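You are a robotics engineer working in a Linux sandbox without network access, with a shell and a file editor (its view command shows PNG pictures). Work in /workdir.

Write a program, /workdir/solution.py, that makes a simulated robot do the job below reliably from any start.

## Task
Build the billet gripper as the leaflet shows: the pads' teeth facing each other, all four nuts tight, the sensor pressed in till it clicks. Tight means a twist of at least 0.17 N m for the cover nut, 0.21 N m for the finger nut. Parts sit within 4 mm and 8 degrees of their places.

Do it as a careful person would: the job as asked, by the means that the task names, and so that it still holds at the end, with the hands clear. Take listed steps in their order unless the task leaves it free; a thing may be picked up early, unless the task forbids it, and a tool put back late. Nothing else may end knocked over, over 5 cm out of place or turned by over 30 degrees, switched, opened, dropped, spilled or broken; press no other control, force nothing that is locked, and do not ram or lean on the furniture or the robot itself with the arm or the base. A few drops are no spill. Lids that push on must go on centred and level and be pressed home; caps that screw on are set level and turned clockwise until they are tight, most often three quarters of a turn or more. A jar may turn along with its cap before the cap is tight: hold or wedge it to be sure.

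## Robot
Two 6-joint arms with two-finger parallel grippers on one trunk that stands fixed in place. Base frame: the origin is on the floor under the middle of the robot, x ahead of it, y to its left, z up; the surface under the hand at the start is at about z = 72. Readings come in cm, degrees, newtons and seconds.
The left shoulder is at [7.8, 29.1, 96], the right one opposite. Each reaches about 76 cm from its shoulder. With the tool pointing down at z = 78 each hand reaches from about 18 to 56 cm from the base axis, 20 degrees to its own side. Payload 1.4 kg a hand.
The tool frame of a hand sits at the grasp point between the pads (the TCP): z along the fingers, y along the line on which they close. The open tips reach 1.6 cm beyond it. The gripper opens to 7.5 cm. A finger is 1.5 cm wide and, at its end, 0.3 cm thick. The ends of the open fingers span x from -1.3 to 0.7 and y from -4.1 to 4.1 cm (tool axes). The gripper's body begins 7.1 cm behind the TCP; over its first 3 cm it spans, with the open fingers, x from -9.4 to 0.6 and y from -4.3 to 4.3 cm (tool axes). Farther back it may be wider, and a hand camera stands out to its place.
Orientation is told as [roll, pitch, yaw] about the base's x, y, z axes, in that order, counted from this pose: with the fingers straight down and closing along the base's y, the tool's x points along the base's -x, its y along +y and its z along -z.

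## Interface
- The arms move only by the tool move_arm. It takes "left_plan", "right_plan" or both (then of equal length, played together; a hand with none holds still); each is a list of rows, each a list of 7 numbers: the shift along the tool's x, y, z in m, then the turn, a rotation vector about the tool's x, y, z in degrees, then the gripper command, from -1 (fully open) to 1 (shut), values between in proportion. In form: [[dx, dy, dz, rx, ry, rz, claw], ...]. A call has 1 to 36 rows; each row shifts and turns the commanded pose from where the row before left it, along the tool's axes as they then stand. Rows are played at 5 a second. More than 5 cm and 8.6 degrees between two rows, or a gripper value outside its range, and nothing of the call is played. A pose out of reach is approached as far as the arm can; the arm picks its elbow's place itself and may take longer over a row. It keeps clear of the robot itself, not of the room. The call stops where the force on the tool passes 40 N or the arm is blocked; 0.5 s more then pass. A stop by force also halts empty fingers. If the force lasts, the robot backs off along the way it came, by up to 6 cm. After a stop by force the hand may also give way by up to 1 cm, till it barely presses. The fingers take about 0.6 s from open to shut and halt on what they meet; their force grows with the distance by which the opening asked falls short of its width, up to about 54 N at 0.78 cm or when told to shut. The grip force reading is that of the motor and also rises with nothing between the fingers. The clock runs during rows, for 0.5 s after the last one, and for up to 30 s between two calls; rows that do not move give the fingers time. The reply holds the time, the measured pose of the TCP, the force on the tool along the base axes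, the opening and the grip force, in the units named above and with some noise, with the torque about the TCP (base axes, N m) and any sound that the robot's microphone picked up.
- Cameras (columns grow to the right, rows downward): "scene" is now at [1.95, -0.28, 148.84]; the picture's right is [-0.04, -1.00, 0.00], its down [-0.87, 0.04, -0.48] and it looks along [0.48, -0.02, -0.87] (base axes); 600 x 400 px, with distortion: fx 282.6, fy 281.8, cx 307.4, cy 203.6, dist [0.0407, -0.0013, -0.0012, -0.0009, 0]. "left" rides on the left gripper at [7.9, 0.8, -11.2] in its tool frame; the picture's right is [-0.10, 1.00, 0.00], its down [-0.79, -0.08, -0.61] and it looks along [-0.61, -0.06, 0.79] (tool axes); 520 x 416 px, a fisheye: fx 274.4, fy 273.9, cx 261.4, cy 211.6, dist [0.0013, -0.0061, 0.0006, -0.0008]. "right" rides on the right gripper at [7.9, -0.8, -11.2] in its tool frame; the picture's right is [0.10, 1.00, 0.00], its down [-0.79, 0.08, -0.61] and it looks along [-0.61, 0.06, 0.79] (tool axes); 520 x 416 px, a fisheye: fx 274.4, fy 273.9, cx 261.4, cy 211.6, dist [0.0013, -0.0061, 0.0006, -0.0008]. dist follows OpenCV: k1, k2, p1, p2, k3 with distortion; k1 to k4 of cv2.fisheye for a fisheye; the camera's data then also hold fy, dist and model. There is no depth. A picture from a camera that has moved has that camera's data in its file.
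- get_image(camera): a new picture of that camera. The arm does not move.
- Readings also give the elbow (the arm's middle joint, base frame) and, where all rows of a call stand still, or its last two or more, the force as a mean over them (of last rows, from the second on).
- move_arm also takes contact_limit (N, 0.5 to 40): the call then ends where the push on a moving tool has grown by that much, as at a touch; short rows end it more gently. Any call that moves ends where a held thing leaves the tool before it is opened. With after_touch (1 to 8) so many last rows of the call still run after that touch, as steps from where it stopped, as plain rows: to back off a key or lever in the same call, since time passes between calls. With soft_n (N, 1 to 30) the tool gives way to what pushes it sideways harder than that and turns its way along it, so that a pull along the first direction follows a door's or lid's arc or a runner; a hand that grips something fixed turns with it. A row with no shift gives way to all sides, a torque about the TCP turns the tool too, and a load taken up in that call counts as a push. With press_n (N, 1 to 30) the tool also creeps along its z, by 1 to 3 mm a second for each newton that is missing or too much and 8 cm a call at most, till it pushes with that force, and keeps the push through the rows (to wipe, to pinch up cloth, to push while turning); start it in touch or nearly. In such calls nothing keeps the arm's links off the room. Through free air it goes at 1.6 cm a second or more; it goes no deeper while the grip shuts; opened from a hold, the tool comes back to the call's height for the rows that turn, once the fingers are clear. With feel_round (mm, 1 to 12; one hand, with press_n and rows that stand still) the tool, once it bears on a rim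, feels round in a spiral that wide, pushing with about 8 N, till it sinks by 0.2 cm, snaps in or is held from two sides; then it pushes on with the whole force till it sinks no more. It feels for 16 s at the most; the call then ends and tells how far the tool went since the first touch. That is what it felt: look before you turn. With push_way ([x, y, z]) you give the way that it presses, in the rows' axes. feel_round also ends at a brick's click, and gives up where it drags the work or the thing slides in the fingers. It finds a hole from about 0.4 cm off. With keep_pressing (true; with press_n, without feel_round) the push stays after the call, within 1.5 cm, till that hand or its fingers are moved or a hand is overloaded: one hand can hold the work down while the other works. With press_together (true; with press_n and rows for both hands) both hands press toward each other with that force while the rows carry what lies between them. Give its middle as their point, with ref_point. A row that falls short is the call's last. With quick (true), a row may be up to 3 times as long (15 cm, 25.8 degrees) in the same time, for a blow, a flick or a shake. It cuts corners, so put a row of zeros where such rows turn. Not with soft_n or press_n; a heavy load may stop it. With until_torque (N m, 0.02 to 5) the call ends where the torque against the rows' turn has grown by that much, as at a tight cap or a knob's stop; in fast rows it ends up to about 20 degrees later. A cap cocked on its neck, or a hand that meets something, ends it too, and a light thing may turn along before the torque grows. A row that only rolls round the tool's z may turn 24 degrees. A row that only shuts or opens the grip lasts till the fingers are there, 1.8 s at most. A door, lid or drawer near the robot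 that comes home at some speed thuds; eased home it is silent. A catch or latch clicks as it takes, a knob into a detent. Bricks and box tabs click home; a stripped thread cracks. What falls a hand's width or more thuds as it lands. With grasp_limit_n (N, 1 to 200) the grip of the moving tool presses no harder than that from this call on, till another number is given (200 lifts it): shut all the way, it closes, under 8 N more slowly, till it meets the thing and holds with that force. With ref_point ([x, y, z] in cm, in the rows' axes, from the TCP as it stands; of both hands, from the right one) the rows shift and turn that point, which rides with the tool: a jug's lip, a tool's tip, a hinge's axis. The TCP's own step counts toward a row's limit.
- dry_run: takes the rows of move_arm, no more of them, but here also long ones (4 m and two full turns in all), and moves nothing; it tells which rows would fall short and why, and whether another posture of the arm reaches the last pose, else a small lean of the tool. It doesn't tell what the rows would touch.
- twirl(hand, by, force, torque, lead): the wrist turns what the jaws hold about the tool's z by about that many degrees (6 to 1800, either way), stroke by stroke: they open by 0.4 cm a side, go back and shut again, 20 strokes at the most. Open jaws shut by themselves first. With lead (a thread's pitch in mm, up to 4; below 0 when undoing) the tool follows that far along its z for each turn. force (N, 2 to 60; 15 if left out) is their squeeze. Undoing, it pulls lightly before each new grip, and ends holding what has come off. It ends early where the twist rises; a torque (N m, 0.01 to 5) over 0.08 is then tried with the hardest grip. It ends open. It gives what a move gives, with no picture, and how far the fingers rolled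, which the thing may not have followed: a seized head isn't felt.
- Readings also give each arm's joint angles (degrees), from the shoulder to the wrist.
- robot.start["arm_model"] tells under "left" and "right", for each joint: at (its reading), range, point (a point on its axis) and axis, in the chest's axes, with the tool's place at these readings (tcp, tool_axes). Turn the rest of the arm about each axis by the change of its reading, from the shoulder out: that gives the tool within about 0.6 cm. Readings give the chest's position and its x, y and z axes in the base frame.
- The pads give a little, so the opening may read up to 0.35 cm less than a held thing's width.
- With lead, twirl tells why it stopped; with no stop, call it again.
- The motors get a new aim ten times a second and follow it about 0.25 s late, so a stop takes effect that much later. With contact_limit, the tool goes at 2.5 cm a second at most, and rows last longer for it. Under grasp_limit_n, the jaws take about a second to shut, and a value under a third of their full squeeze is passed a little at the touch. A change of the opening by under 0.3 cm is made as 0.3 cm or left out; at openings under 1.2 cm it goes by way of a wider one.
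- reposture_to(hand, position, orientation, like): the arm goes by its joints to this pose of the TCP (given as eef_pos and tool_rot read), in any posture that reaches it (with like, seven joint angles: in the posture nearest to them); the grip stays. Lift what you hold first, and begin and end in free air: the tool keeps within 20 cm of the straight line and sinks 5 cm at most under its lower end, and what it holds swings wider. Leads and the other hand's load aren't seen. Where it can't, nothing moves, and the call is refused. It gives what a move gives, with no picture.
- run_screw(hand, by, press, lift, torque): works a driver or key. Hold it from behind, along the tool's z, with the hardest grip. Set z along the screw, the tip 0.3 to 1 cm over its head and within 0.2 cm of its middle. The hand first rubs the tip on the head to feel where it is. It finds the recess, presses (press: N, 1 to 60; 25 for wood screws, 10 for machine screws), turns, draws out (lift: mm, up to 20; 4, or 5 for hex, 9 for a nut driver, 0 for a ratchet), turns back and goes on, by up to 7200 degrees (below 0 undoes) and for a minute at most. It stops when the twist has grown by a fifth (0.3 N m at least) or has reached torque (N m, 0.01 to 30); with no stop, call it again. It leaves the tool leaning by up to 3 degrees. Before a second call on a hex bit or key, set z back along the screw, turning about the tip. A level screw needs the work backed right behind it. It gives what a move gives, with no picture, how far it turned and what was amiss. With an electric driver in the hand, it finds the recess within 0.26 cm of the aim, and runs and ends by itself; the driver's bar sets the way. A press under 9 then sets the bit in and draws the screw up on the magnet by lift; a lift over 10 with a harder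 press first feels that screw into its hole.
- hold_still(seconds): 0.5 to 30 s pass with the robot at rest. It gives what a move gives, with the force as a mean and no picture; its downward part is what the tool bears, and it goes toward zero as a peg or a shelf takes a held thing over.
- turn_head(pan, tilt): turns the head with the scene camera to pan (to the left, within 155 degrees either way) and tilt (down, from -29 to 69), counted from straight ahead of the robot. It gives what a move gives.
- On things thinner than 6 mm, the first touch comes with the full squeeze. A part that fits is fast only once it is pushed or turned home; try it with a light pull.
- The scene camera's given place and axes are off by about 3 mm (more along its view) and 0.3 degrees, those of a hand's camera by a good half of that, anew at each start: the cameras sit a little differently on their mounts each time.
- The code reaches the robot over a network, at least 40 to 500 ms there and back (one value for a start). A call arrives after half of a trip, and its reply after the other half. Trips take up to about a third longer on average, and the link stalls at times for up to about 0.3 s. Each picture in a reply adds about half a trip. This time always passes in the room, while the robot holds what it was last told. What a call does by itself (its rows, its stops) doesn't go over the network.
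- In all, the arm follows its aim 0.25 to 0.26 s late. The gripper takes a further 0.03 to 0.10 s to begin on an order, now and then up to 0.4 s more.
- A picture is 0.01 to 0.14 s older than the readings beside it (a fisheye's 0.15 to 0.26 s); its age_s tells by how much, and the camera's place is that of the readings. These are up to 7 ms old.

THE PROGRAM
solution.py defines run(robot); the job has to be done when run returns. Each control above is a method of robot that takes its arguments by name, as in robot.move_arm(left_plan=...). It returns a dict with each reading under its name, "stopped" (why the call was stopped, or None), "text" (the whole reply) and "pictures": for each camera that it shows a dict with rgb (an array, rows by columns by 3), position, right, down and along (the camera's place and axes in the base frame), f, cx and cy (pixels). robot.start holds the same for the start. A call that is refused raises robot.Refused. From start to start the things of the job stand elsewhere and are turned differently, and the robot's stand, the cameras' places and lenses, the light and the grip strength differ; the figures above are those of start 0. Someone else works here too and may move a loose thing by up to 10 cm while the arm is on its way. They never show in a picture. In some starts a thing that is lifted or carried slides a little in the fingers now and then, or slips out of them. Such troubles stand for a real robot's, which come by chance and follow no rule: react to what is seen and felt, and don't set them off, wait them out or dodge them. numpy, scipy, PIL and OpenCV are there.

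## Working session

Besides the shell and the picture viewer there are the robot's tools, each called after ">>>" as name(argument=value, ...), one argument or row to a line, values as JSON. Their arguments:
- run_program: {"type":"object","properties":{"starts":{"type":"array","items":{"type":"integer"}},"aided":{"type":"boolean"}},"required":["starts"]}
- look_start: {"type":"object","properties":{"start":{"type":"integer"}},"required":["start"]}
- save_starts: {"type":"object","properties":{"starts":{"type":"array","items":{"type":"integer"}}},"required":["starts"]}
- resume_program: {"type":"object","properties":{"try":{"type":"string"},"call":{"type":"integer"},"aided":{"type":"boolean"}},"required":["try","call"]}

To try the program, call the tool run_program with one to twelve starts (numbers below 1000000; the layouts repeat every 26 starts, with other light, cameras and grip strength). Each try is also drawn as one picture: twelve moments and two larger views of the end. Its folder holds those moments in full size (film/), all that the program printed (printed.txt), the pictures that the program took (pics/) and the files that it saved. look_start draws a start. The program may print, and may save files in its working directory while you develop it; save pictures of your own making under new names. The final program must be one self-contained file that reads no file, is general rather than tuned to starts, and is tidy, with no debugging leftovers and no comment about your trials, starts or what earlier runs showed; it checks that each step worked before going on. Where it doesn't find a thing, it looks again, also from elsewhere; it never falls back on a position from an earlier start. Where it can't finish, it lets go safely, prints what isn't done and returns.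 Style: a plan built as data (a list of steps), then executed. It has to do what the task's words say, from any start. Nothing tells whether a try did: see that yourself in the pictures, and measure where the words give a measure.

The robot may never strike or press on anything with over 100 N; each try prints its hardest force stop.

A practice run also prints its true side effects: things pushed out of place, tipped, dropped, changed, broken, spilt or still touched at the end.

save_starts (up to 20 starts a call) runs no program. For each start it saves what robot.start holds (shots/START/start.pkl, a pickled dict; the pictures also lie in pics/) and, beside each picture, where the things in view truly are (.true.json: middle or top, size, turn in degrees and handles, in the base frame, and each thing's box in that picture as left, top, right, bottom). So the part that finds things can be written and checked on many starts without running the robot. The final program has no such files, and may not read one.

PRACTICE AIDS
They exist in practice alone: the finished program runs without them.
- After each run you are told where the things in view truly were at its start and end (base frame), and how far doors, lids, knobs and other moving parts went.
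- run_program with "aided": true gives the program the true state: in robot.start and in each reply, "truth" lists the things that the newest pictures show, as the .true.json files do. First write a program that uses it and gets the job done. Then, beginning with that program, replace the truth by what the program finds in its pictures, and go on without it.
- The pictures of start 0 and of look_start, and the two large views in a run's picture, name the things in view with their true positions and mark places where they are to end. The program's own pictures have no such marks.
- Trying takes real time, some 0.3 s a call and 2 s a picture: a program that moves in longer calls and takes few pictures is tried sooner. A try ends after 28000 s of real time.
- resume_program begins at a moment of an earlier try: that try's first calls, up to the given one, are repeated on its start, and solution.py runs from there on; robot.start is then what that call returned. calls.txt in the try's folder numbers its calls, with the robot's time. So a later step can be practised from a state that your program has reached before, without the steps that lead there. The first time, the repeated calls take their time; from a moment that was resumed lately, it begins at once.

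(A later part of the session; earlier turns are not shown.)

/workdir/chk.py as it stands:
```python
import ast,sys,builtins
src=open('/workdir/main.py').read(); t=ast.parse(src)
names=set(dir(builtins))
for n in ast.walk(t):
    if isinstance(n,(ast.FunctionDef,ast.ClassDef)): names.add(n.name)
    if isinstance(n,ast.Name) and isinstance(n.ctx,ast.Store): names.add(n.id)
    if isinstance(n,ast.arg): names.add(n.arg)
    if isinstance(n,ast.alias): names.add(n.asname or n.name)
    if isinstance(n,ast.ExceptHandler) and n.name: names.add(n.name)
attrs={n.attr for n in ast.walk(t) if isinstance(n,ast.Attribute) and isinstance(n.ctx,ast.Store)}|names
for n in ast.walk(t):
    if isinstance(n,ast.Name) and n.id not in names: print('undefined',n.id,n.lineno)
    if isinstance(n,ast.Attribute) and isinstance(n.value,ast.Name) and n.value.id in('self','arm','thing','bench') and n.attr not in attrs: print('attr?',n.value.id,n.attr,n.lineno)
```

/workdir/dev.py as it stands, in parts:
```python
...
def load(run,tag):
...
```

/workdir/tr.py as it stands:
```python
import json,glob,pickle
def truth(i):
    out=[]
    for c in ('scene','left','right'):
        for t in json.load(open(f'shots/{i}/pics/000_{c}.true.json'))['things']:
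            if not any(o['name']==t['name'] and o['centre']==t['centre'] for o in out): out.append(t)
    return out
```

```bash
cd /workdir; cat src/8_nuts.py src/9_steps.py dev.py
```

```text
# ---------------------------------------------------------------- nuts

TURNS = 6.2
PITCH = {COVER_NUT: 0.1, FINGER_NUT: 0.125}


class Stroke:
    """A hand's hold on a nut, and the headings through which it can turn it clockwise."""

    def __init__(self, arm, held, headings, costs, seat):
        self.arm, self.held, self.headings, self.costs, self.seat = arm, held, headings, costs, seat

    def tool(self, heading, height):
        return pose(self.seat()[:3, 3] + height * UP) @ turn('z', heading) @ self.held

    def sweep(self, start, end, height, lag=(0, 0, 0)):
        way = np.linspace(start, end, 2 + int(abs(end - start) / 7.6))[1:]
        why = self.arm.follow(*(self.arm.reading_for(pose(lag) @ self.tool(heading, height)) for heading in way))
        if why:
            raise Trouble('the %s hand was stopped: %s' % (self.arm.name, why))


def plan_stroke(holds, span, seat, rise, obstacles):
    """Of these arms and tool poses in the nut's frame, the one that turns the nut far with little strain."""
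    headings, best = np.arange(180, -181, -5), (-np.inf, None)
    for arm, held in holds:
        tools = np.array([pose(seat()[:3, 3]) @ turn('z', heading) @ held for heading in headings])
        costs = posture_cost(arm, tools, rise, 3.0)
        free = costs < 6
        free[free] = obstacles.clearance(tools[free], span + 0.9) > 0.02
        for limit in (1.5, 2, 2.5, 3, 4, 6):
            for first, last in np.flatnonzero(np.diff(np.r_[0, free & (costs < limit), 0])).reshape(-1, 2):
                merit = min(5 * (last - first - 1), 170) - 20 * limit
                if merit > best[0] and last - first > 5:
                    best = merit, Stroke(arm, held, headings[first:last], costs[first:last], seat)
    if best[1] is None:
        raise Trouble('there is no room to turn the nut')
    return best[1]


class Builder(Fitter):
    """Does the steps of the plan."""

    def get_ready(self):
        self.survey()
        self.built['housing'] = self.housing
        for arm in self.arms:
            self.calibrate(arm)
            self.park(arm)
        trace('done', self, 0)

    def finish(self):
        """Leaves the hands empty and clear of the work."""
        try:
            if any(arm.load or arm.claw > 0.9 for arm in self.arms):
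                self.recover()
            for arm in self.arms:
                self.park(arm)
        except (Trouble, self.robot.Refused) as trouble:
            print('The hands could not be put away: %s.' % trouble)

    def place(self, step, short=0.0):
        """Lowers a part onto its seat, or till it is this far short of it."""
        if step.name in self.built:
            return
        carry = self.fetch(step)
        for _ in range(2):
            if self.insert(step, self.line_up(step, carry.arm, carry.target.thing), short + carry.grasp.grip.short):
                return self.leave(step, carry, short)
        raise Trouble('the %s does not go in' % step.name)

    def come_down(self, arm, thing, goal, opening):
        """Brings the open jaws down round a fitted part; `goal` gives the tool's pose from what is known by then."""
        arm.open_to(opening)
        self.travel(arm, shift(z=2.3) @ goal())
        self.look(arm, thing)
        arm.settle(shift(z=2) @ goal(), within=(0.15, 0.4, 2))
        arm.glide(shift(z=0.1) @ goal())
        arm.settle(goal(), within=(0.15, 0.25, 2), tries=2)

    def grip_fitted(self, thing, holds, width):
        """Grips a fitted part in the easiest and most upright of these ways; gives the arm."""
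        obstacles, options, tools = self.obstacles(thing), [], thing.pose @ holds
        for arm in self.arms:
            costs = posture_cost(arm, tools, 2.5, 3.0) + np.abs(tilt_of(tools) - 10) / 8
            costs[obstacles.clearance(tools, width + 1.2) < 0.05] = np.inf
            options.append((costs.min(), arm.side, arm, holds[costs.argmin()]))
        cost, _, arm, held = min(options)
        trace('grip fitted', cost, arm.name, tilt_of(held))
        if not np.isfinite(cost):
            raise Trouble('the %s is out of reach' % thing.step.name)
        self.come_down(arm, thing, lambda: thing.pose @ held, width + 1.2)
        self.squeeze(arm, thing, width)
        return arm

    @staticmethod
    def squeeze(arm, thing, width, force=200):
        arm.set_jaws(0, grasp_limit_n=force)
        if not -0.45 < arm.opening - width < 0.25:
            raise Trouble('the jaws miss the %s' % thing.step.name)

    def fit_pad(self, step):
        """Puts a pad on its finger, and by the pad turns the finger back as far as its nut has dragged it round."""
        self.place(step)
        pad, finger = self.built[step.name], self.built[step.support]
        holds = np.array([aim((0, 0, 1.1), heading, tilt) @ shift(z=-TIP) for heading in (90, -90) for tilt in range(-10, 56, 5)])
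        for _ in range(3):
            off = (inverse(self.housing.pose) @ pad.pose - place_in_housing(step))[1, 3]
            trace('pad off', off)
            if abs(off) < 0.22:
                return
            arm = self.grip_fitted(pad, holds, 3.0)
            start, way = arm.tool(), -np.sign(off) * self.housing.pose[:3, 1]
            for push in np.arange(0.4, 4, 0.25):
                arm.follow(arm.reading_for(pose(push * way) @ start), wait=1)
                trace('straighten', push, (arm.tool() - start)[:3, 3], arm.reply[arm.name + '_force'])
                if (apply(arm.tool(), (0, 0, TIP)) - apply(start, (0, 0, TIP))) @ way > abs(off) - 0.05:
                    break
            self.let_go(arm, 4.2)
            for thing, play in ((self.built[finger.step.support], 1.0), (finger, 2.0), (pad, 0.7)):
                self.settle_in(thing, 0, 0.4, play)
            self.withdraw(arm)
            if not self.confirm(arm, pad):
                raise Trouble('the %s is not seen in its place' % step.name)
        raise Trouble('the %s stays off to one side' % step.name)

    def screw(self, step):
        """Puts a nut on its stud and tightens it."""
        if step.name not in self.built:
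            self.start_thread(step)
        self.tighten(step)

    def start_thread(self, step):
        carry = self.fetch(step)
        arm, nut, thread = carry.arm, carry.arm.load, TURNS * PITCH[step.kind]
        stroke = plan_stroke([(arm, inverse(nut.pose))], arm.width, lambda: shift(z=thread) @ self.seat(step), step.rise,
                             self.obstacles())
        easiest = stroke.headings[np.argmin(stroke.costs - stroke.headings / 100)]
        trace('stroke', tilt_of(stroke.held), stroke.headings[[0, -1]], easiest)
        self.park(self.other(arm))
        for _ in range(3):
            aim_at = self.line_up(step, arm, stroke.tool(easiest, 0) @ nut.pose, helped=False)
            stroke.held = inverse(nut.pose)
            if self.tap_in(aim_at, step.rise, 0.2):
                stroke.sweep(easiest, stroke.headings[0], -0.4)
                stroke.sweep(*stroke.headings[[0, -1]], -0.6)
                low = aim_at.off()[2]
                trace('turned', aim_at.off())
                aim_at.swing(low + 1.5)
                trace('pulled', aim_at.off())
                if aim_at.off()[2] < low + 0.7:
                    return self.leave(step, carry, thread - 0.05)
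        raise Trouble('the %s does not take the thread' % step.name)

    def tighten(self, step):
        nut, width, pitch = self.built[step.name], step.kind.grips[0].width, PITCH[step.kind]
        height = (inverse(self.seat(step)) @ nut.pose)[2, 3]
        self.settle_in(self.built[step.clamps], 0, 2)
        holds = [(arm, shift(z=0.1) @ grasp.held) for arm in self.arms for grasp in grasps(step.kind) if -11 < tilt_of(grasp.held) < 56]
        stroke = plan_stroke(holds, width, lambda: self.seat(step), 2.5, self.obstacles(nut))
        arm, first, last = stroke.arm, stroke.headings[0], stroke.headings[-1]
        trace('stroke', arm.name, tilt_of(stroke.held), first, last, height)
        self.park(self.other(arm))
        self.come_down(arm, nut, lambda: stroke.tool(first, height), width + 1.1)
        careful, lag = 0, np.zeros(3)
        for _ in range(int(10 * 360 / (first - last))):
            heading, force, tight = first, None, False
            while heading > last and not tight:
                if force != (200 if careful else 35):
                    force = 200 if careful else 35
                    self.squeeze(arm, nut, width, force)
                angle = min(heading - last, 4 if careful else max(15, 360 * (height / pitch - 0.7)))
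                stroke.sweep(heading, heading - angle, height)
                heading, height = heading - angle, max(height - pitch * angle / 360, 0)
                trace('stroke', heading, height * 10, arm.opening, arm.twist(), arm.reply[arm.name + '_torque'], arm.miss(stroke.tool(heading, height), (0, 0, TIP))[:3])
                tight = careful and arm.twist() > step.torque + 0.2
                careful = 6 if arm.twist() > 0.2 else max(careful - 1, 0)
                self.settle_in(nut, 0 if tight else height)
            self.let_go(arm, width + 1.1)
            if tight:
                self.settle_in(self.built[step.clamps], 0, 0.4, 2)
                self.withdraw(arm)
                if self.confirm(arm, nut):
                    return
                raise Trouble('the %s is stiff before it is down' % step.name)
            stroke.sweep(last, first, height, lag)
            lag += 0.7 * np.clip(arm.miss(stroke.tool(first, height), (0, 0, TIP))[:3], -0.4, 0.4)
            trace('start', arm.miss(stroke.tool(first, height), (0, 0, TIP))[:3])
            arm.settle(stroke.tool(first, height), within=(0.35, 0.4, 3), tries=3)
        raise Trouble('the %s does not get tight' % step.name)

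    def press(self, step):
        """Stands the sensor in its bracket, then takes it from above and presses it in till it clicks."""
        self.place(step, 0.15)
        sensor, width = self.built[step.name], step.kind.grips[0].width
        holds = [aim((0, 0, 4.1), heading, tilt) @ shift(z=-TIP) for heading in range(-180, 180, 10) for tilt in range(-10, 51, 5)]
        arm, clicked = self.grip_fitted(sensor, np.array(holds), width), False
        for force in range(4, 35, 3):
            arm.push(-force * UP)
            trace('push', force, arm.reply[arm.name + '_force'], arm.opening)
            if clicked:
                break
            clicked = 'snap' in arm.reply['text'] or 'click' in arm.reply['text']
        arm.play(arm.q, pace=0.4)
        self.let_go(arm, width + 1.2)
        self.settle_in(sensor, 0 if clicked else 0.15)
        self.withdraw(arm, 2.5)
        if not (clicked and self.confirm(arm, sensor)):
            raise Trouble('the sensor has not clicked in')

# ---------------------------------------------------------------- the plan

def at(x, y, z, heading=0):
    return shift(x, y, z) @ turn('z', heading)


# The seat is counted in the support's frame; `rise` is how far over it the part first meets the work.
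Step = namedtuple('Step', 'name action kind support seat rise clamps torque', defaults=(None, 0))
STEPS = [
    Step('piston', Builder.place, PISTON, 'housing', at(0, 0, 2.8), 3.66),
    Step('left slider', Builder.place, SLIDER, 'housing', at(0, 3.98, 4.5, 90), 1.96),
    Step('right slider', Builder.place, SLIDER, 'housing', at(0, -3.98, 4.5, 90), 1.96),
    Step('cover', Builder.place, COVER, 'housing', at(0, 0, 6.52, 90), 3.1),
    Step('left cover nut', Builder.screw, COVER_NUT, 'housing', at(0, 8.62, 7.53), 1.02, 'cover', 0.17),
    Step('right cover nut', Builder.screw, COVER_NUT, 'housing', at(0, -8.62, 7.53), 1.02, 'cover', 0.17),
    Step('left finger', Builder.place, FINGER, 'left slider', at(0, 3.96, 3.05, 180), 2.55),
    Step('right finger', Builder.place, FINGER, 'right slider', at(0, 3.96, 3.05, 180), 2.55),
    Step('left finger nut', Builder.screw, FINGER_NUT, 'left slider', at(0, 0, 4.55), 1.05, 'left finger', 0.21),
    Step('right finger nut', Builder.screw, FINGER_NUT, 'right slider', at(0, 0, 4.55), 1.05, 'right finger', 0.21),
    Step('left pad', Builder.fit_pad, PAD, 'left finger', at(0.41, -3.695, 0.55, 0), 1.15),
    Step('right pad', Builder.fit_pad, PAD, 'right finger', at(-0.41, -3.695, 0.55, 180), 1.15),
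    Step('sensor', Builder.press, SENSOR, 'housing', at(-4.09, -8.22, 4.22), 1.62),
]


def persist(builder, action, tries=4):
    """Does something, and after each mishap tidies up and does it again."""
    for k in range(tries):
        try:
            if k:
                builder.recover()
            return action()
        except (Trouble, builder.robot.Refused) as trouble:
            print('Trouble: %s.' % trouble)
            trace('trouble', builder)
    raise Trouble('gave up after %d tries' % tries)


def run(robot):
    builder, todo = Builder(robot), list(STEPS)
    try:
        persist(builder, builder.get_ready)
        persist(builder, lambda: builder.clear_for(STEPS))
        while todo:
            persist(builder, lambda: todo[0].action(builder, todo[0]))
            print('Done: %s.' % todo.pop(0).name)
            trace('done', builder, len(STEPS) - len(todo))
    except Trouble as trouble:
        print('Not done: %s (%s).' % (', '.join(step.name for step in todo), trouble))
    builder.finish()
"""development helpers: tracing, drawing, state saving"""
import sys,pickle,time,os,traceback
import main
from main import *
np.set_printoptions(precision=2,suppress=True,linewidth=220)
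class Spy:
    def __init__(s,robot): s._r=robot; s.calls=0; s.start=robot.start; s.Refused=robot.Refused; s.truth=None; s.npic=0; s.time=0
    def __getattr__(s,n):
        if n.startswith('_'): raise AttributeError(n)
        f=getattr(s._r,n)
        def g(**k):
            r=f(**k); s.calls+=1; s.npic+=n=='get_image'; s.time=r.get('time',s.time)
            if r.get("truth"): s.truth=r["truth"]
            extra=[l for l in r['text'].split('\n') if not l.startswith(('left','right','chest','head','time'))]
            if extra and n!='get_image': print('   #%d %s: %s'%(s.calls,n,extra))
            return r
        return g
TRUE={'piston':'piston','slider':'slider','cover':'plate','cover nut':'cover nut','finger':'gripper finger','finger nut':'finger nut','pad':'pad','sensor':'sensor'}
ROUTE=[]; QUIET=set(); SPY=[None]; SAVE=[True]
def overlay(picture,items,size=420,gain=1.4):
    a=np.clip(255*(picture.rgb[:,:,::-1]/255.*gain)**0.8,0,255).astype(np.uint8)
    U=np.vstack([picture.outline(sh,T,o)[1] for sh,T,o in items]+[np.zeros((0,2))]); h,w=a.shape[:2]
    c=(max(0,int(U[:,0].min())-14),max(0,int(U[:,1].min())-14),min(w,int(U[:,0].max())+14),min(h,int(U[:,1].max())+14)) if len(U) else (0,0,w,h)
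    k=size/max(c[2]-c[0],c[3]-c[1]); a=cv2.resize(a[c[1]:c[3],c[0]:c[2]],None,fx=k,fy=k,interpolation=cv2.INTER_CUBIC)
    for u in (U-c[:2]+.5)*k-.5: cv2.circle(a,(int(u[0]*16),int(u[1]*16)),13,(0,0,255),-1,cv2.LINE_AA,4)
    return a[::-1,::-1].copy() if picture.fisheye else a
def trace(what,*a):
    c=SPY[0].calls if SPY[0] else 0
    if what=='measure':
        picture,thing,fit,blur,surprise=a
        if SPY[0] and picture.arm:
            with open('meas.pkl','ab') as f: pickle.dump(dict(c=c,arm=picture.arm.name,q=picture.arm.q,cmd=picture.arm.command,mount=picture.arm.mount,kind=thing.kind.name,held=thing.holder and thing.holder.name,T=fit.pose,told=fit.told,quality=fit.quality,npic=SPY[0].npic),f)
        if thing.kind.name not in QUIET or surprise>3.5 or fit.quality<.55: print('  #%d %s sees %s%s q%.2f n%d blur %.1f surprise %.1f'%(c,picture.arm.name[0] if picture.arm else 'head',thing.kind.name,'(held)' if thing.holder else '',fit.quality,fit.amount,blur,surprise))
        if SAVE[0]:
            os.makedirs('m',exist_ok=True); im=overlay(picture,[(thing.kind.shape,fit.pose,thing)]); cv2.putText(im,'%d q%.2f'%(c,fit.quality),(3,14),0,.5,(0,255,255),1); cv2.imwrite('m/%04d_%s.jpg'%(c,thing.kind.name.replace(' ','')),im)
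    elif what=='route': ROUTE.append(a[0]); del ROUTE[:-18]
    elif what=='trouble': save(a[0],'t%d'%c); traceback.print_exc(limit=-4,file=sys.stdout) if 'free way' in str(sys.exc_info()[1]) else 0
    elif what=='done':
        save(a[0],str(a[1]))
        if a[1]==0: stock(a[0])
        else: tru(a[0],TRUE[STEPS[a[1]-1].kind.name])
    else: print('#%d'%c,what,*[np.round(x,2) if isinstance(x,(float,np.floating)) else x for x in a])
main.trace=trace
def spy(robot): SPY[0]=Spy(robot); return SPY[0]
KINDS={k.name:k for k in PARTS+(HOUSING,BLOCK)}
class P(pickle.Pickler):
    def persistent_id(s,o):
        if isinstance(o,Kind): return o.name
        if isinstance(o,Spy): return 'robot'
        if isinstance(o,Step): return '#'+o.name
class U(pickle.Unpickler):
    def persistent_load(s,i): return SPY[0] if i=='robot' else next(s for s in STEPS if s.name==i[1:]) if i[0]=='#' else KINDS[i]
def save(b,tag):
    with open('state_%s.pkl'%tag,'wb') as f: P(f).dump((b,SPY[0].calls))
    print('== saved',tag,'at call',SPY[0].calls,'time',SPY[0].time,'real %.0f'%(time.time()-T0))
def load(run,tag):
    b,c=U(open('/workdir/runs/%s/state_%s.pkl'%(run,tag),'rb')).load()
    if SPY[0]: SPY[0].calls=c
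    b.knowledge.arms=b.arms; b.__class__=Builder
    for a in b.arms: a.barred=getattr(a,'barred',[]); a.backlash=getattr(a,'backlash',np.zeros(6))
    if not hasattr(b,'paper'): b.paper=np.zeros(EXTENT,bool)
    b.last_seen=getattr(b,'last_seen',{})
    for s in STEPS:
        if s.name in b.built: b.built[s.name].step=s
    return b
def fresh(robot):
    b=Builder(robot); b.survey(); b.built['housing']=b.housing; stock(b)
    for a in b.arms: b.calibrate(a); b.park(a)
    print(b.housing.pose[:3,3],heading(b.housing.pose),[b.knowledge.errors[a.slot][[0,1,2,3,4,5,24,25,26]] for a in b.arms])
    return b
def tru(b,name):
    for t in SPY[0].truth or []:
        if name in t['name']: print('   TRUE',t['name'],t['centre'],t['yaw'],t['tilt'])
def heading(T,k=0): return np.arctan2(T[1,k],T[0,k])/RAD
def stock(b):
    print('stock:','; '.join('%s %.2f %s %.0f'%(t.kind.name,t.score,t.centre().round(1),heading(t.world(),2*(t.kind is SENSOR))) for t in b.knowledge.things))
T0=time.time()

def meas(run):
    out=[]
    with open('/workdir/runs/%s/meas.pkl'%run,'rb') as f:
        while True:
            try: out.append(pickle.load(f))
            except EOFError: return out

_play=Arm.play; LOUD=[False]
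def play(self,*c,**k):
    c0,q0=self.command.copy(),self.q.copy(); r=_play(self,*c,**k)
    with open('play.pkl','ab') as f: pickle.dump(dict(c=SPY[0].calls,arm=self.name,c0=c0,q0=q0,c1=self.command.copy(),q1=self.q.copy(),n=len(c),k=k,load=self.load and self.load.kind.name,force=self.reply[self.name+'_force'],torque=self.reply[self.name+'_torque'],opening=self.opening),f)
    if LOUD[0]: print('   #%d dc'%SPY[0].calls,self.command-c0,'dq',self.q-q0,'lag',self.command-self.q)
    return r
Arm.play=play
def plays(run):
    out=[]
    with open('/workdir/runs/%s/play.pkl'%run,'rb') as f:
        while True:
            try: out.append(pickle.load(f))
            except EOFError: return out
_follow=Arm.follow
def follow(self,*r,**k):
    a=r[-2] if len(r)>1 else self.q; res=_follow(self,*r,**k)
    if r:
      with open('follow.pkl','ab') as f: pickle.dump(dict(c=SPY[0].calls,arm=self.name,a=a,b=r[-1],q=self.q,cmd=self.command,k=k,load=self.load and self.load.kind.name,com=None if self.load is None else apply(self.load.pose,self.load.kind.middle),by=sys._getframe(1).f_code.co_name+'/'+sys._getframe(2).f_code.co_name),f)
    return res
Arm.follow=follow
def logs(run,name):
    out=[]
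    try:
      with open('/workdir/runs/%s/%s.pkl'%(run,name),'rb') as f:
        while True: out.append(pickle.load(f))
    except (EOFError,FileNotFoundError): return out
def snap(b,a,name,point=None,r=70,k=4):
    p=b.picture(a); im=np.clip(255*(p.rgb[:,:,::-1]/255.*1.4)**0.75,0,255).astype(np.uint8)
    if point is not None:
        u=p.project(apply(inverse(b.camera(p)),point)); im=cv2.resize(cv2.getRectSubPix(im,(2*r,2*r),(float(u[0]),float(u[1]))),None,fx=k,fy=k,interpolation=cv2.INTER_CUBIC)
    cv2.imwrite('s_%s.png'%name,im[::-1,::-1] if a else im)

def go(robot,run=None,k=0,upto=13):
    robot=spy(robot); QUIET.update(KINDS)
    if run is None: return main.run(robot)
    b=load(run,str(k))
    if k==0: persist(b,lambda:b.clear_for(STEPS))
    for i in range(k,upto):
        persist(b,lambda:STEPS[i].action(b,STEPS[i])); trace('done',b,i+1)
    if upto==13: b.finish()
    return b

NM={'wedge piston':PISTON,'cover plate':COVER,'jaw slider':SLIDER,'gripper finger':FINGER,'toothed pad':PAD,'cover nut':COVER_NUT,'finger nut':FINGER_NUT,'jaw sensor':SENSOR}
def verdict():
    r=SPY[0]; r.get_image(camera='scene'); T=r.truth or []
    c=[t for t in T if t['name']=='cover plate']
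    if not c: return 'no cover seen'
    h=min((shift(*c[0]['centre'][:2],72)@turn('z',a) for a in (0,-45,45)),key=lambda h:abs((heading(h)+90-c[0]['yaw']+90)%180-90)); out=[]
    for s in STEPS:
        p=apply(h@place_in_housing(s),s.kind.middle); o=[np.array(t['centre'])-p for t in T if NM.get(t['name']) is s.kind]
        d=min(o,key=np.linalg.norm) if o else None
        if d is None or np.linalg.norm(d)>.22: out.append('%s %s'%(s.name,'unseen' if d is None else d.round(1)))
    return '; '.join(out)
def full(robot,*a,**k):
    import resource
    keep=sys.stdout; sys.stdout=open('log.txt','w',buffering=1)
    try: go(robot,*a,**k); v=verdict()
    except Exception: traceback.print_exc(file=sys.stdout); v='CRASH '+traceback.format_exc()[-300:]
    sys.stdout.close(); sys.stdout=keep
    L=[l.strip()[:110] for l in open('log.txt') if l.startswith(('Trouble','Not done','The hands'))]
    print('\n'.join(L[:8])); print('OFF:',v,'| cpu %.0f real %.0f MB %.0f'%(time.process_time(),time.time()-T0,resource.getrusage(0).ru_maxrss/1e3))
```

```bash
cd /workdir; cat a6.py; for s in 1 2 3 5 6 7 8 9 10 11; do echo "--- $s"; grep -E "^(Trouble|Not done|The hands)|heard|stopped" runs/041_start$s/log.txt | cut -c1-150 | grep -v "heard: snap" | head -12; done
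```

```text
import re,sys,glob,numpy as np
from main import STEPS
np.set_printoptions(precision=2,suppress=True,linewidth=200)
R={}
for f in sorted(glob.glob('runs/%s_start*/log.txt'%sys.argv[1])):
    k=0; cur=None
    for l in open(f):
        m=re.match(r'== saved (\d+) ',l)
        if m: k=int(m.group(1))
        if k>12: break
        if re.match(r'#\d+ hover',l): cur=[]; R.setdefault(STEPS[k].kind.name,[]).append((f.split('/')[1][4:],cur))
        m=re.match(r'#\d+ (tap|down|pushed|turned|pulled) .*\[([^\[]*)\]$',l.strip())
        if m: cur.append(m.group(1)[:2].replace('ta','')+'%.2f'%float(m.group(2).split()[2]))
for k,v in R.items():
    print(k)
    for r,c in v: print('  ',r,' '.join(c[:16]),'...%d'%len(c) if len(c)>16 else '')
--- 1
Trouble: the left hand falls short of its goal.
Trouble: the left hand falls short of its goal.
Trouble: the left hand falls short of its goal.
Trouble: the left hand falls short of its goal.
Not done: right finger, left finger nut, right finger nut, left pad, right pad, sensor (gave up after 4 tries).
The hands could not be put away: the left hand falls short of its goal.
--- 2
Trouble: the left cover nut does not take the thread.
   #1862 move_arm: ['stopped in row 5 (right hand): the held thing left the tool; the commanded pose is now the measured one']
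Trouble: the right hand was stopped: stopped in row 5 (right hand): the held thing left the tool; the commanded pose is now the measured one.
Trouble: the right finger nut does not take the thread.
   #2781 move_arm: ['stopped in row 5 (left hand): the held thing left the tool; the commanded pose is now the measured one']
Trouble: the left hand was stopped: stopped in row 5 (left hand): the held thing left the tool; the commanded pose is now the measured one.
Trouble: the right pad stays off to one side.
--- 3
   #620 move_arm: ['stops so far: 1, the hardest at 40 N', 'stopped in row 11 (left hand): the force on the tool passed its limit at 40 N (the reading
Trouble: the left hand was stopped on its way: stopped in row 11 (left hand): the force on the tool passed its limit at 40 N (the readings are from af
Trouble: the left finger nut does not take the thread.
   #760 move_arm: ['heard: thud', 'stops so far: 1, the hardest at 40 N', 'stopped in row 19 (left hand): the held thing left the tool; the commanded 
Trouble: the left hand was stopped on its way: stopped in row 19 (left hand): the held thing left the tool; the commanded pose is now the measured one
Trouble: the left finger nut does not take the thread.
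Trouble: the left finger nut does not take the thread.
Not done: left finger nut, right finger nut, left pad, right pad, sensor (gave up after 4 tries).
--- 5
Trouble: the cover nut is not seen in the hand.
Trouble: the cover nut is not seen in the hand.
Trouble: the cover nut is not seen in the hand.
Trouble: the cover nut is not seen in the hand.
Not done: right cover nut, left finger, right finger, left finger nut, right finger nut, left pad, right pad, sensor (gave up after 4 tries).
The hands could not be put away: the cover nut is not seen in the hand.
--- 6
Trouble: the left slider does not go in.
Trouble: the right pad stays off to one side.
Trouble: no sensor is within reach.
Trouble: no sensor is within reach.
Trouble: no sensor is within reach.
Trouble: no sensor is within reach.
Not done: sensor (gave up after 4 tries).
--- 7
Trouble: the left finger nut does not take the thread.
Trouble: the left finger nut does not take the thread.
Trouble: the left finger nut does not take the thread.
Trouble: the left finger nut does not take the thread.
Not done: left finger nut, right finger nut, left pad, right pad, sensor (gave up after 4 tries).
The hands could not be put away: the left hand falls short of its goal.
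--- 8
   #120 move_arm: ['stopped in row 5 (left hand): the held thing left the tool; the commanded pose is now the measured one']
Trouble: the left hand was stopped: stopped in row 5 (left hand): the held thing left the tool; the commanded pose is now the measured one.
Trouble: no cover is within reach.
Trouble: no cover is within reach.
Trouble: no cover is within reach.
Trouble: no cover is within reach.
Not done: cover, left cover nut, right cover nut, left finger, right finger, left finger nut, right finger nut, left pad, right pad, sensor (gave up a
--- 9
Trouble: the left finger nut does not take the thread.
Trouble: the left finger nut does not take the thread.
Trouble: the left finger nut does not take the thread.
Trouble: the left finger nut does not take the thread.
Not done: left finger nut, right finger nut, left pad, right pad, sensor (gave up after 4 tries).
--- 10
Trouble: the right finger nut does not take the thread.
--- 11
```

```bash
cd /workdir; awk '/== saved 8 /,/Trouble/' runs/041_start7/log.txt | cut -c1-170 | head -70
```

```text
== saved 8 at call 516 time 1056.7 real 577
   TRUE gripper finger [46.8, 2.9, 80.3] -90.0 5
   TRUE gripper finger [46.8, -5.1, 80.3] -90.0 6
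#518 carry finger nut right 0.97 final Grip(point=(0, 0, 1.05), across=0, width=3.2, cost=0, skew=0, short=0) 30.0 29.94
#524 pick miss [-0.    0.03  0.01 -0.41 -0.15  0.02]
#525 closed 3.02 3.2
#527 stroke 30.23 [75 -5] 50
#531 hover [-0.31 -0.32  1.6  -0.64  0.78 -0.03]
#532 lower [-0.02 -0.14  1.6  -0.1   0.08 -0.05]
#533 own [-0.02 -0.15  1.59 -0.22  0.12 -0.06]
#537 tap [0. 0.] [0.05 0.05 0.05] [0.06 0.01 0.03] [ 0.11  0.05  1.33  0.04 -0.05  0.03]
#540 tap [-0.04  0.04] [0.01 0.08 0.21] [0.07 0.01 0.12] [0.12 0.05 1.32 0.37 0.23 0.12]
#546 tap [ 0.01 -0.08] [0.08 0.01 0.06] [0.05 0.07 0.14] [0.1  0.11 1.33 0.32 0.19 0.14]
#547 tap [0.06 0.08] [0.05 0.07 0.14] [0.07 0.06 0.22] [0.13 0.1  1.31 0.37 0.23 0.22]
#553 tap [-0.12 -0.02] [0.06 0.1  0.18] [0.13 0.1  0.12] [0.18 0.14 1.33 0.32 0.28 0.12]
#559 tap [ 0.11 -0.07] [ 0.19  0.04 -0.01] [0.15 0.1  0.15] [0.2  0.15 1.33 0.15 0.11 0.15]
#565 tap [-0.04  0.14] [0.1  0.19 0.3 ] [0.11 0.19 0.27] [0.17 0.23 1.36 0.54 0.17 0.27]
#571 tap [-0.07 -0.14] [0.18 0.08 0.18] [0.13 0.14 0.17] [0.19 0.18 1.35 0.3  0.21 0.17]
#576 tap [0.16 0.06] [0.19 0.11 0.09] [0.16 0.18 0.27] [0.22 0.23 1.35 0.43 0.06 0.27]
#582 tap [-0.17  0.07] [0.11 0.23 0.39] [0.13 0.28 0.44] [0.19 0.32 1.37 0.86 0.2  0.44]
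#588 tap [ 0.08 -0.17] [ 0.27  0.06 -0.08] [ 0.27  0.09 -0.04] [ 0.33  0.13  1.33  0.17 -0.16 -0.04]
#594 tap [0.06 0.19] [0.16 0.25 0.31] [0.14 0.28 0.28] [0.2  0.32 1.36 0.81 0.15 0.28]
#600 tap [-0.18 -0.1 ] [ 0.06 -0.    0.08] [0.08 0.1  0.17] [0.14 0.14 1.34 0.31 0.2  0.17]
#604 tap [ 0.21 -0.05] [ 0.17 -0.01 -0.06] [0.13 0.04 0.05] [ 0.19  0.08  1.34 -0.03  0.06  0.05]
#610 tap [-0.13  0.18] [-0.01  0.24  0.5 ] [0.01 0.28 0.53] [0.07 0.31 1.32 0.78 0.54 0.53]
#616 tap [-0.03 -0.23] [ 0.23 -0.07 -0.41] [ 0.22  0.01 -0.35] [ 0.28  0.06  1.36 -0.32 -0.26 -0.35]
#620 tap [0.18 0.15] [ 0.17  0.09 -0.09] [ 0.2   0.06 -0.22] [ 0.26  0.1   1.34  0.05 -0.17 -0.22]
#626 tap [-0.25  0.01] [-0.06  0.21  0.37] [-0.01  0.24  0.34] [0.05 0.29 1.35 0.8  0.52 0.34]
#632 tap [ 0.18 -0.18] [ 0.25 -0.07 -0.35] [ 0.19 -0.04 -0.33] [ 0.26  0.01  1.4  -0.31 -0.27 -0.33]
#635 tap [-0.01  0.26] [0.03 0.26 0.25] [0.04 0.24 0.22] [0.11 0.29 1.37 0.68 0.4  0.22]
#641 tap [-0.17 -0.21] [ 0.14  0.04 -0.12] [ 0.15  0.08 -0.04] [ 0.22  0.13  1.38  0.13  0.14 -0.04]
#647 tap [0.27 0.04] [ 0.19  0.09 -0.18] [ 0.17  0.14 -0.11] [ 0.23  0.18  1.33  0.19 -0.04 -0.11]
#653 tap [-0.23  0.16] [-0.01  0.31  0.38] [0.02 0.31 0.37] [0.09 0.35 1.38 1.   0.57 0.37]
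#659 tap [ 0.06 -0.28] [ 0.32 -0.06 -0.47] [ 0.27 -0.01 -0.39] [ 0.33  0.04  1.37 -0.44 -0.27 -0.39]
  #661 r sees slider q0.49 n46 blur 1.5 surprise 1.9
#661 hover [-0.12  0.03  1.82 -0.54  0.93  0.04]
#662 lower [-0.21 -0.06  1.36 -0.52  0.8   0.03]
#663 own [-0.24 -0.06  1.33 -0.59  0.92  0.07]
#669 tap [0. 0.] [-0.06  0.02 -0.06] [-0.05  0.04  0.02] [-0.07  0.03  0.96 -0.22  0.49  0.02]
#673 tap [-0.04  0.04] [-0.07  0.02  0.01] [-0.09  0.02  0.  ] [-0.1   0.02  1.   -0.22  0.47  0.  ]
#680 tap [ 0.01 -0.08] [-0.06 -0.05 -0.13] [-0.07 -0.04 -0.14] [-0.09 -0.05  0.98 -0.33  0.5  -0.14]
#689 tap [0.06 0.08] [ 0.39  0.31 -0.11] [ 0.36  0.29 -0.11] [ 0.42  0.33  1.33  0.48 -0.52 -0.11]
#695 tap [-0.12 -0.02] [ 0.06  0.09 -0.04] [ 0.1   0.09 -0.02] [ 0.16  0.13  1.37 -0.03  0.24 -0.02]
#701 tap [ 0.11 -0.07] [ 0.16  0.02 -0.13] [ 0.12  0.11 -0.08] [ 0.18  0.15  1.36 -0.07  0.19 -0.08]
#707 tap [-0.04  0.14] [0.05 0.19 0.16] [0.1  0.15 0.04] [0.16 0.19 1.32 0.29 0.27 0.04]
#713 tap [-0.07 -0.14] [ 0.16  0.09 -0.11] [ 0.14  0.1  -0.05] [ 0.2   0.15  1.36  0.13  0.21 -0.05]
#717 tap [0.16 0.06] [ 0.14  0.11 -0.1 ] [ 0.14  0.13 -0.07] [ 0.2   0.17  1.33  0.1   0.23 -0.07]
#723 tap [-0.17  0.07] [0.03 0.25 0.2 ] [0.07 0.25 0.16] [0.13 0.3  1.38 0.62 0.43 0.16]
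#729 tap [ 0.08 -0.17] [ 0.27 -0.   -0.42] [ 0.23  0.06 -0.4 ] [ 0.3   0.11  1.39 -0.18 -0.2  -0.4 ]
#735 tap [0.06 0.19] [0.15 0.23 0.02] [ 0.15  0.24 -0.03] [ 0.21  0.28  1.33  0.43  0.24 -0.03]
#741 tap [-0.18 -0.1 ] [-0.08 -0.08 -0.11] [-0.09 -0.07 -0.1 ] [-0.1  -0.08  0.99 -0.38  1.13 -0.1 ]
#750 tap [ 0.21 -0.05] [ 0.11 -0.11 -0.49] [ 0.03 -0.05 -0.34] [ 0.02 -0.06  0.98 -0.4   0.42 -0.34]
#758 tap [-0.13  0.18] [-0.09  0.13  0.03] [-0.1   0.13  0.11] [-0.04  0.17  1.37  0.52  0.67  0.11]
#764 tap [-0.03 -0.23] [ 0.1  -0.09 -0.47] [ 0.05 -0.11 -0.44] [ 0.03 -0.12  0.98 -0.69  0.7  -0.44]
#773 tap [0.18 0.15] [ 0.02  0.06 -0.24] [-0.01  0.04 -0.19] [ 0.05  0.09  1.34  0.01  0.33 -0.19]
#779 tap [-0.25  0.01] [-0.05  0.11 -0.04] [-0.    0.06 -0.05] [ 0.06  0.1   1.38  0.2   0.6  -0.05]
#785 tap [ 0.18 -0.18] [ 0.18 -0.12 -0.69] [ 0.11 -0.02 -0.5 ] [ 0.16  0.02  1.33 -0.32  0.19 -0.5 ]
#789 tap [-0.01  0.26] [-0.05  0.2   0.01] [-0.02  0.15 -0.03] [ 0.05  0.2   1.39  0.48  0.81 -0.03]
#795 tap [-0.17 -0.21] [ 0.07  0.02 -0.34] [ 0.01  0.13 -0.24] [ 0.08  0.18  1.37  0.12  0.59 -0.24]
#801 tap [0.27 0.04] [ 0.5   0.2  -0.48] [ 0.48  0.25 -0.38] [ 0.54  0.3   1.38  0.6  -0.42 -0.38]
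#807 tap [-0.23  0.16] [0.01 0.36 0.38] [-0.07  0.32  0.29] [-0.    0.36  1.36  0.92  1.08  0.29]
#813 tap [ 0.06 -0.28] [ 0.27 -0.08 -0.56] [ 0.23 -0.01 -0.49] [ 0.29  0.04  1.35 -0.44 -0.08 -0.49]
#815 hover [-0.29 -0.09  1.74 -0.35  0.9   0.06]
#816 lower [-0.12 -0.09  1.47 -0.23  0.55  0.03]
#817 own [-0.11 -0.11  1.48 -0.23  0.56  0.01]
#821 tap [0. 0.] [-0.01  0.   -0.02] [-0.03  0.02  0.06] [-0.06  0.01  0.93 -0.25  0.65  0.06]
#830 tap [-0.04  0.04] [-0.16 -0.03  0.19] [-0.13 -0.    0.26] [-0.15 -0.02  0.95 -0.19  0.82  0.26]
#838 tap [ 0.01 -0.08] [ 0.01 -0.04  0.04] [-0.08  0.05  0.17] [-0.03  0.09  1.29 -0.24  0.77  0.17]
#843 tap [0.06 0.08] [-0.    0.09  0.13] [-0.01  0.06  0.21] [0.04 0.1  1.31 0.12 0.61 0.21]
#849 tap [-0.12 -0.02] [0.   0.07 0.19] [0.01 0.09 0.2 ] [0.06 0.13 1.31 0.18 0.79 0.2 ]
```

```bash
cd /workdir; grep -h "^stock" runs/041_start6/log.txt runs/041_start8/log.txt | cut -c1-900; awk '/== saved 12 /,0' runs/041_start6/log.txt | cut -c1-170 | head -20; echo; sed -n 1,60p runs/041_start8/log.txt | cut -c1-170 | grep -v "^stock"; ls runs/041_start8
```

```text
stock: housing 1.00 [50.4 10.3 76.5] 1; cover 0.85 [55.5 33.8 72.7] -0; finger nut 0.85 [28.9 16.9 72.9] 0; finger nut 0.84 [35.2 -5.4 72.9] 0; pad 0.84 [ 56.8 -10.8  73. ] 13; pad 0.83 [ 53.5 -17.6  73. ] 75; piston 0.83 [29.5 28.1 75.6] 0; cover nut 0.77 [ 60.3 -27.   72.9] 0; cover nut 0.74 [ 38.4 -13.5  72.9] 0; finger 0.73 [37.4 46.3 73. ] -102; slider 0.72 [64.   2.7 75. ] -1; finger 0.72 [39.8 21.5 73. ] 168; slider 0.71 [ 38.  -23.4  75. ] 108; block 0.65 [ 46.5 -24.2  73.3] 177; sensor 0.60 [ 75.5 -15.4  73. ] 65
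stock: housing 1.00 [56.  14.5 76.1] 0; finger nut 0.87 [ 45.9 -14.1  72.6] 0; pad 0.85 [ 55.  -12.1  72.7] 28; finger nut 0.85 [36.2 -6.4 72.6] 0; piston 0.84 [44.9 16.7 75.3] 0; pad 0.82 [43.2  0.9 72.7] 62; cover nut 0.79 [67.7 -1.1 72.6] 0; cover 0.77 [60.9 52.9 72.4] 90; cover nut 0.76 [66.4 22.9 72.6] 0; finger 0.74 [42.9 34.6 72.7] -164; finger 0.71 [50.9 50.6 72.7] 12; sensor 0.70 [ 37.2 -16.4  72.7] -40; block 0.66 [ 51.5 -18.7  72.9] -3; slider 0.65 [ 62.3 -22.   74.7] 19; slider 0.61 [ 61.8 -15.4  74.7] 36
== saved 12 at call 1649 time 2600.1 real 1224
   TRUE toothed pad [43.1, 5.6, 80.9] 89.0 1
   TRUE toothed pad [43.0, 12.8, 80.9] -92.0 1
Trouble: no sensor is within reach.
== saved t1651 at call 1651 time 2607.9 real 1229
Trouble: no sensor is within reach.
== saved t1661 at call 1661 time 2631.1 real 1240
Trouble: no sensor is within reach.
== saved t1668 at call 1668 time 2647.4 real 1248
Trouble: no sensor is within reach.
== saved t1675 at call 1675 time 2664.2 real 1257
Not done: sensor (gave up after 4 tries).

  #15 l sees housing q0.73 n485 blur 2.6 surprise 3.5
== saved 0 at call 43 time 87.5 real 57
#45 carry piston left -0.45 final Grip(point=(0, 0, 5.4), across=0, width=1.1, cost=0, skew=0, short=0) 25.05 24.98
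#52 pick miss [ 0.15 -0.07  0.22 -0.45 -0.27  0.03]
#53 closed 1.1 1.1
#57 hover [-0.17 -0.23  4.71 -0.04  0.09 -0.42]
#59 witness [-0.18 -0.19  4.77  0.01  0.3  -0.41]
#60 lower [ 0.02 -0.18  4.58 -0.16 -0.06 -0.22]
#61 own [-0.04 -0.24  4.56 -0.15 -0.1  -0.29]
#62 witness [-0.03 -0.24  4.56 -0.14 -0.05 -0.29]
#69 tap [0. 0.] [0.24 0.02 0.12] [ 0.42 -0.   -0.  ] [ 0.47 -0.02  3.83  0.63 -0.63 -0.  ]
#76 tap [-0.04  0.04] [-0.    0.06  0.09] [ 0.12 -0.07 -0.09] [-0.07 -0.02  3.12  0.66  0.53 -0.09]
#77 down [-0.02 -0.1   1.87  0.11 -0.09 -0.2 ]
#78 down [-0.05 -0.09  0.2   0.18  0.18 -0.09]
#79 down [-0.02 -0.09  0.03  0.22 -0.01 -0.15]
Done: piston.
== saved 1 at call 83 time 145.8 real 95
   TRUE wedge piston [55.8, 14.0, 78.2] -137.0 0
#85 carry slider right 3.06 relay Grip(point=(0, 0, 3.05), across=0, width=2.1, cost=0, skew=0, short=0) 30.0 30.0
#93 pick miss [-0.05  0.05  0.06  0.63  0.43  0.08]
#94 closed 2.11 2.1
#109 carry slider left -0.54 final Grip(point=(0, 0, 3.05), across=90, width=2.74, cost=0, skew=0, short=0) 20.03 19.97
#118 pick miss [ 0.05 -0.02  0.03 -0.34  0.23 -0.01]
#119 closed 2.73 2.74
   #120 move_arm: ['stopped in row 5 (left hand): the held thing left the tool; the commanded pose is now the measured one']
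Trouble: the left hand was stopped: stopped in row 5 (left hand): the held thing left the tool; the commanded pose is now the measured one.
== saved t122 at call 122 time 226.6 real 176
#130 carry slider left -0.54 final Grip(point=(0, 0, 3.05), across=90, width=2.74, cost=0, skew=0, short=0) 20.03 19.97
#138 pick miss [-0.1   0.16 -0.01  0.42  0.48 -0.09]
#139 closed 2.75 2.74
#143 hover [-0.49 -0.55  3.07 -0.16  0.5  -0.65]
#145 witness [-0.48 -0.53  2.95 -0.16  0.58 -0.72]
#146 lower [-0.24 -0.19  2.49 -0.15  0.18 -0.23]
#147 own [-0.23 -0.24  2.51 -0.2   0.16 -0.27]
#148 witness [-0.22 -0.24  2.5  -0.19  0.11 -0.22]
#153 tap [0. 0.] [ 0.03 -0.01  0.08] [ 0.15 -0.12 -0.04] [-0.03 -0.08  1.47  0.38  0.09 -0.04]
#154 down [-0.05 -0.18  0.23 -0.04  0.04 -0.13]
#155 down [-0.02 -0.18  0.01 -0.04  0.05 -0.13]
  #159 l sees slider q0.61 n171 blur 1.9 surprise 3.7
Done: left slider.
== saved 2 at call 159 time 294.0 real 231
   TRUE jaw slider [61.9, -15.4, 74.8] 58.0 0
   TRUE jaw slider [55.8, 17.8, 79.4] -90.0 0
#163 carry slider left 6.2 final Grip(point=(0, 0, 3.05), across=90, width=2.74, cost=0, skew=0, short=0) 60.02 59.97
#169 pick miss [-0.01  0.01 -0.04  0.03 -0.06  0.07]
#170 closed 2.75 2.74
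#174 hover [-0.29 -0.36  2.71 -0.04  0.1  -0.89]
#176 witness [-0.42 -0.32  2.64  0.04  0.24 -0.72]
#177 lower [-0.29 -0.    2.01  0.24  0.64 -0.31]
#178 own [-0.27 -0.    2.02  0.29  0.38 -0.44]
  #179 r sees slider(held) q0.51 n57 blur 0.7 surprise 2.0
#179 witness [-0.25 -0.01  2.01  0.32  0.43 -0.69]
#185 tap [0. 0.] [ 0.06 -0.01 -0.1 ] [ 0.21 -0.17 -0.15] [ 0.02 -0.07  1.35 -0.19  0.26 -0.15]
#186 down [ 0.02 -0.08  0.04 -0.07  0.32 -0.  ]
Done: right slider.
== saved 3 at call 190 time 351.5 real 265
   TRUE jaw slider [55.8, 10.0, 79.4] 90.0 0
   TRUE jaw slider [55.8, 17.8, 79.4] -90.0 0
Trouble: no cover is within reach.
calls.txt
film
film.png
follow.pkl
log.txt
m
meas.pkl
pics
play.pkl
printed.txt
solution.py
state_0.pkl
state_1.pkl
state_2.pkl
state_3.pkl
state_t122.pkl
state_t192.pkl
state_t201.pkl
state_t208.pkl
state_t215.pkl
```

```bash
cd /workdir; cat t7.py; python - <<'E'
import json,glob
for s in (6,8):
    t=json.load(open(glob.glob('shots/%d/pics/*scene*.true.json'%s)[0]))
    t=t if isinstance(t,list) else t['things']
    print(s,[(x['name'],x['centre'],x['yaw']) for x in t if 'sensor' in x['name'] or 'plate' in x['name']])
E
```

```text
import pickle,sys,json,time
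from main import *
from tr import truth
NM={'wedge piston':PISTON,'cover plate':COVER,'jaw slider':SLIDER,'gripper finger':FINGER,'toothed pad':PAD,'cover nut':COVER_NUT,'finger nut':FINGER_NUT,'jaw sensor':SENSOR}
H=pickle.load(open('H.pkl','rb'))
def at(x,y,z,a): return shift(x,y,z)@turn('z',a)
SEATS=[(PISTON,at(0,0,2.8,0),3.66)]+[(SLIDER,at(0,g*3.95,4.5,90),1.96) for g in(1,-1)]+[(COVER,at(0,0,6.52,90),3.55)]+[(COVER_NUT,at(0,g*8.62,7.53,0),1.02) for g in(1,-1)]+[(FINGER,at(-3.96,g*3.95,7.55,-90),2.55) for g in(1,-1)]+[(FINGER_NUT,at(0,g*3.95,9.05,0),1.05) for g in(1,-1)]+[(PAD,at(-7.655,g*3.54,8.1,-90*g),1.15) for g in(1,-1)]+[(SENSOR,at(-4.09,-8.22,4.08,0),1.76)]
class R: pass
for i in map(int,sys.argv[1:]):
    r=R(); r.start=pickle.load(open(f'shots/{i}/start.pkl','rb')); K=Knowledge(); arms=[Arm(r,n,K) for n in SIDES]
    h=H[i].copy(); h[2,3]=72; K.add(HOUSING,h); K.add(BLOCK,h@shift(-4.3,-33)); t0=time.time()
    for t in truth(i):
        if t['name'] in NM: k=NM[t['name']]; K.add(k,at(*t['centre'][:2],72,t['yaw']-90*(k is SENSOR))@k.rests[0])
    out=[]
    for k,S,rise in SEATS:
        c=[t for t in K.things if t.kind is k and not t.fitted]
        if not c: out.append(k.name+' unseen'); K.add(k,h@S).fitted=True; continue
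        t=c[0]; ob=Obstacles([o for o in K.things if o is not t],[],72)
        p=plan_carry(k,t.pose,h@S,rise,[],arms,ob)
        if p is None or p.cost>7:
            sp=[apply(h,(x,y,0)) for x in(-14,-22) for y in(-24,-12,0,12,24)]+[apply(h,(0,y,0)) for y in(-24,24)]
            rel=[at(*s,a)@k.rests[0] for s in sp for a in (range(0,k.period(k.rests[0]),20) or [0])]
            p=plan_carry(k,t.pose,h@S,rise,rel,arms,ob)
        if p is None:
            a=[site_costs(k,[t.pose],a,grasps(k),ob,3)[0].min() for a in arms]; b=[site_costs(k,[h@S],a,grasps(k),ob,rise+.5)[0].min() for a in arms]
            o2=Obstacles([o for o in K.things if o.fitted or o.kind in(HOUSING,BLOCK)],[],72); c=[site_costs(k,[t.pose],a,grasps(k),o2,2.5)[0].min() for a in arms]; out.append('**%s NONE src %.1f (alone %.1f) seat %.1f at %s r%.0f yaw%.0f rel%s**'%(k.name,min(a),min(c),min(b),t.centre()[:2].round(),min(np.hypot(*(t.centre()-shoulder(g))[:2]) for g in(1,-1)),np.arctan2(*t.pose[1::-1,2*(k is SENSOR)])/RAD,apply(inverse(h),t.centre())[:2].round()))
        elif p.cost>6: out.append('%s%s%s%.0f/%.0f'%(k.name[0]+k.name[-1],p.arm.name[0].upper(),'' if p.final else '~',tilt_of(p.source.tool),p.cost)+('(g%.1f)'%p.grasp.grip.cost if p.grasp.grip.cost>1.9 else ''))
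        t.pose=h@S; t.fitted=True
    print(i,' '.join(out),'%.0fs'%(time.time()-t0))
6 [('cover plate', [55.7, 34.0, 72.5], 0.0), ('jaw sensor', [75.6, -15.6, 72.8], -17.0)]
8 [('cover plate', [60.7, 52.6, 72.5], -89.0), ('jaw sensor', [37.6, -16.9, 72.8], 50.0)]
```

```bash
cd /workdir; cat t6.py; cat tr.py; cat ed.py; cat build.sh; cat solution.py
```

```text
import pickle,sys,json,time
from main import *
from tr import truth
from mont import mont
NM={'wedge piston':'piston','cover plate':'cover','jaw slider':'slider','gripper finger':'finger','toothed pad':'pad','cover nut':'cover nut','finger nut':'finger nut','jaw sensor':'sensor'}
H={}
for i in map(int,sys.argv[1:]):
    s=pickle.load(open(f'shots/{i}/start.pkl','rb')); p=Picture(s['pictures']['scene']); t0=time.time()
    v=TopView(p,p.told); hs=v.find([HOUSING]); 
    print(i,'housing',[(round(f.score,2),f.pose[:2,3].round(1).tolist(),round(np.arctan2(f.pose[1,0],f.pose[0,0])/RAD)) for f in hs[:2]])
    if not hs: continue
    H[i]=hs[0].pose
    L=apply(inverse(hs[0].pose),places()); ok=(np.abs(L[...,1])<52)&(np.abs(L[...,0])<36)
    p.screens.append((None,HOUSING.shape,inverse(p.told)@hs[0].pose,0.3)); v=TopView(p,p.told)
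    F=v.find(PARTS+(BLOCK,),ok); tr=[t for t in truth(i) if t['name'] in NM]; out=[];bad=[]
    for f in F:
        c=apply(f.pose,f.kind.middle); m=[t for t in tr if np.hypot(*(c[:2]-t['centre'][:2]))<2 and NM[t['name']]==f.kind.name]
        if m:
            tr.remove(m[0]); per=f.kind.period(f.kind.rests[0]); ax=f.pose[:2,2] if f.kind is SENSOR else f.pose[:2,0]
            e=(np.arctan2(ax[1],ax[0])/RAD+90*(f.kind is SENSOR)-m[0]['yaw']+per/2)%per-per/2 if per else 0
            out.append('%s %.2f%s'%(f.kind.name[:1]+f.kind.name[-2:],f.score,' YAW%d'%e if abs(e)>12 else ''))
        elif f.kind is not BLOCK or f.score<.6: bad.append('%s %.2f(%d,%d)'%(f.kind.name,f.score,*c[:2]))
    print('  ',', '.join(out)); print('   FALSE',bad,'MISS',[(NM[t['name']],t['centre'][:2]) for t in tr if 'box' in t],'%.1fs'%(time.time()-t0))
pickle.dump(H,open('H.pkl','wb'))
import json,glob,pickle
def truth(i):
    out=[]
    for c in ('scene','left','right'):
        for t in json.load(open(f'shots/{i}/pics/000_{c}.true.json'))['things']:
            if not any(o['name']==t['name'] and o['centre']==t['centre'] for o in out): out.append(t)
    return out
def sub(f,a,b,n=1):
    import glob
    f=glob.glob('/workdir/src/%s*'%f)[0] if isinstance(f,int) else f
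    s=open(f).read(); assert a in s,(f,a); open(f,'w').write(s.replace(a,b,n))
def between(f,a,z,b):
    import glob
    f=glob.glob('/workdir/src/%s*'%f)[0] if isinstance(f,int) else f
    s=open(f).read(); i=s.index(a); j=s.index(z,i+1) if z else len(s); open(f,'w').write(s[:i]+b+s[j:])
cat /workdir/src/[0-9]*.py > /workdir/main.py
python /workdir/chk.py
import sys; sys.path.insert(0,'/workdir')
from dev import *
def run(robot):
    full(robot)
```

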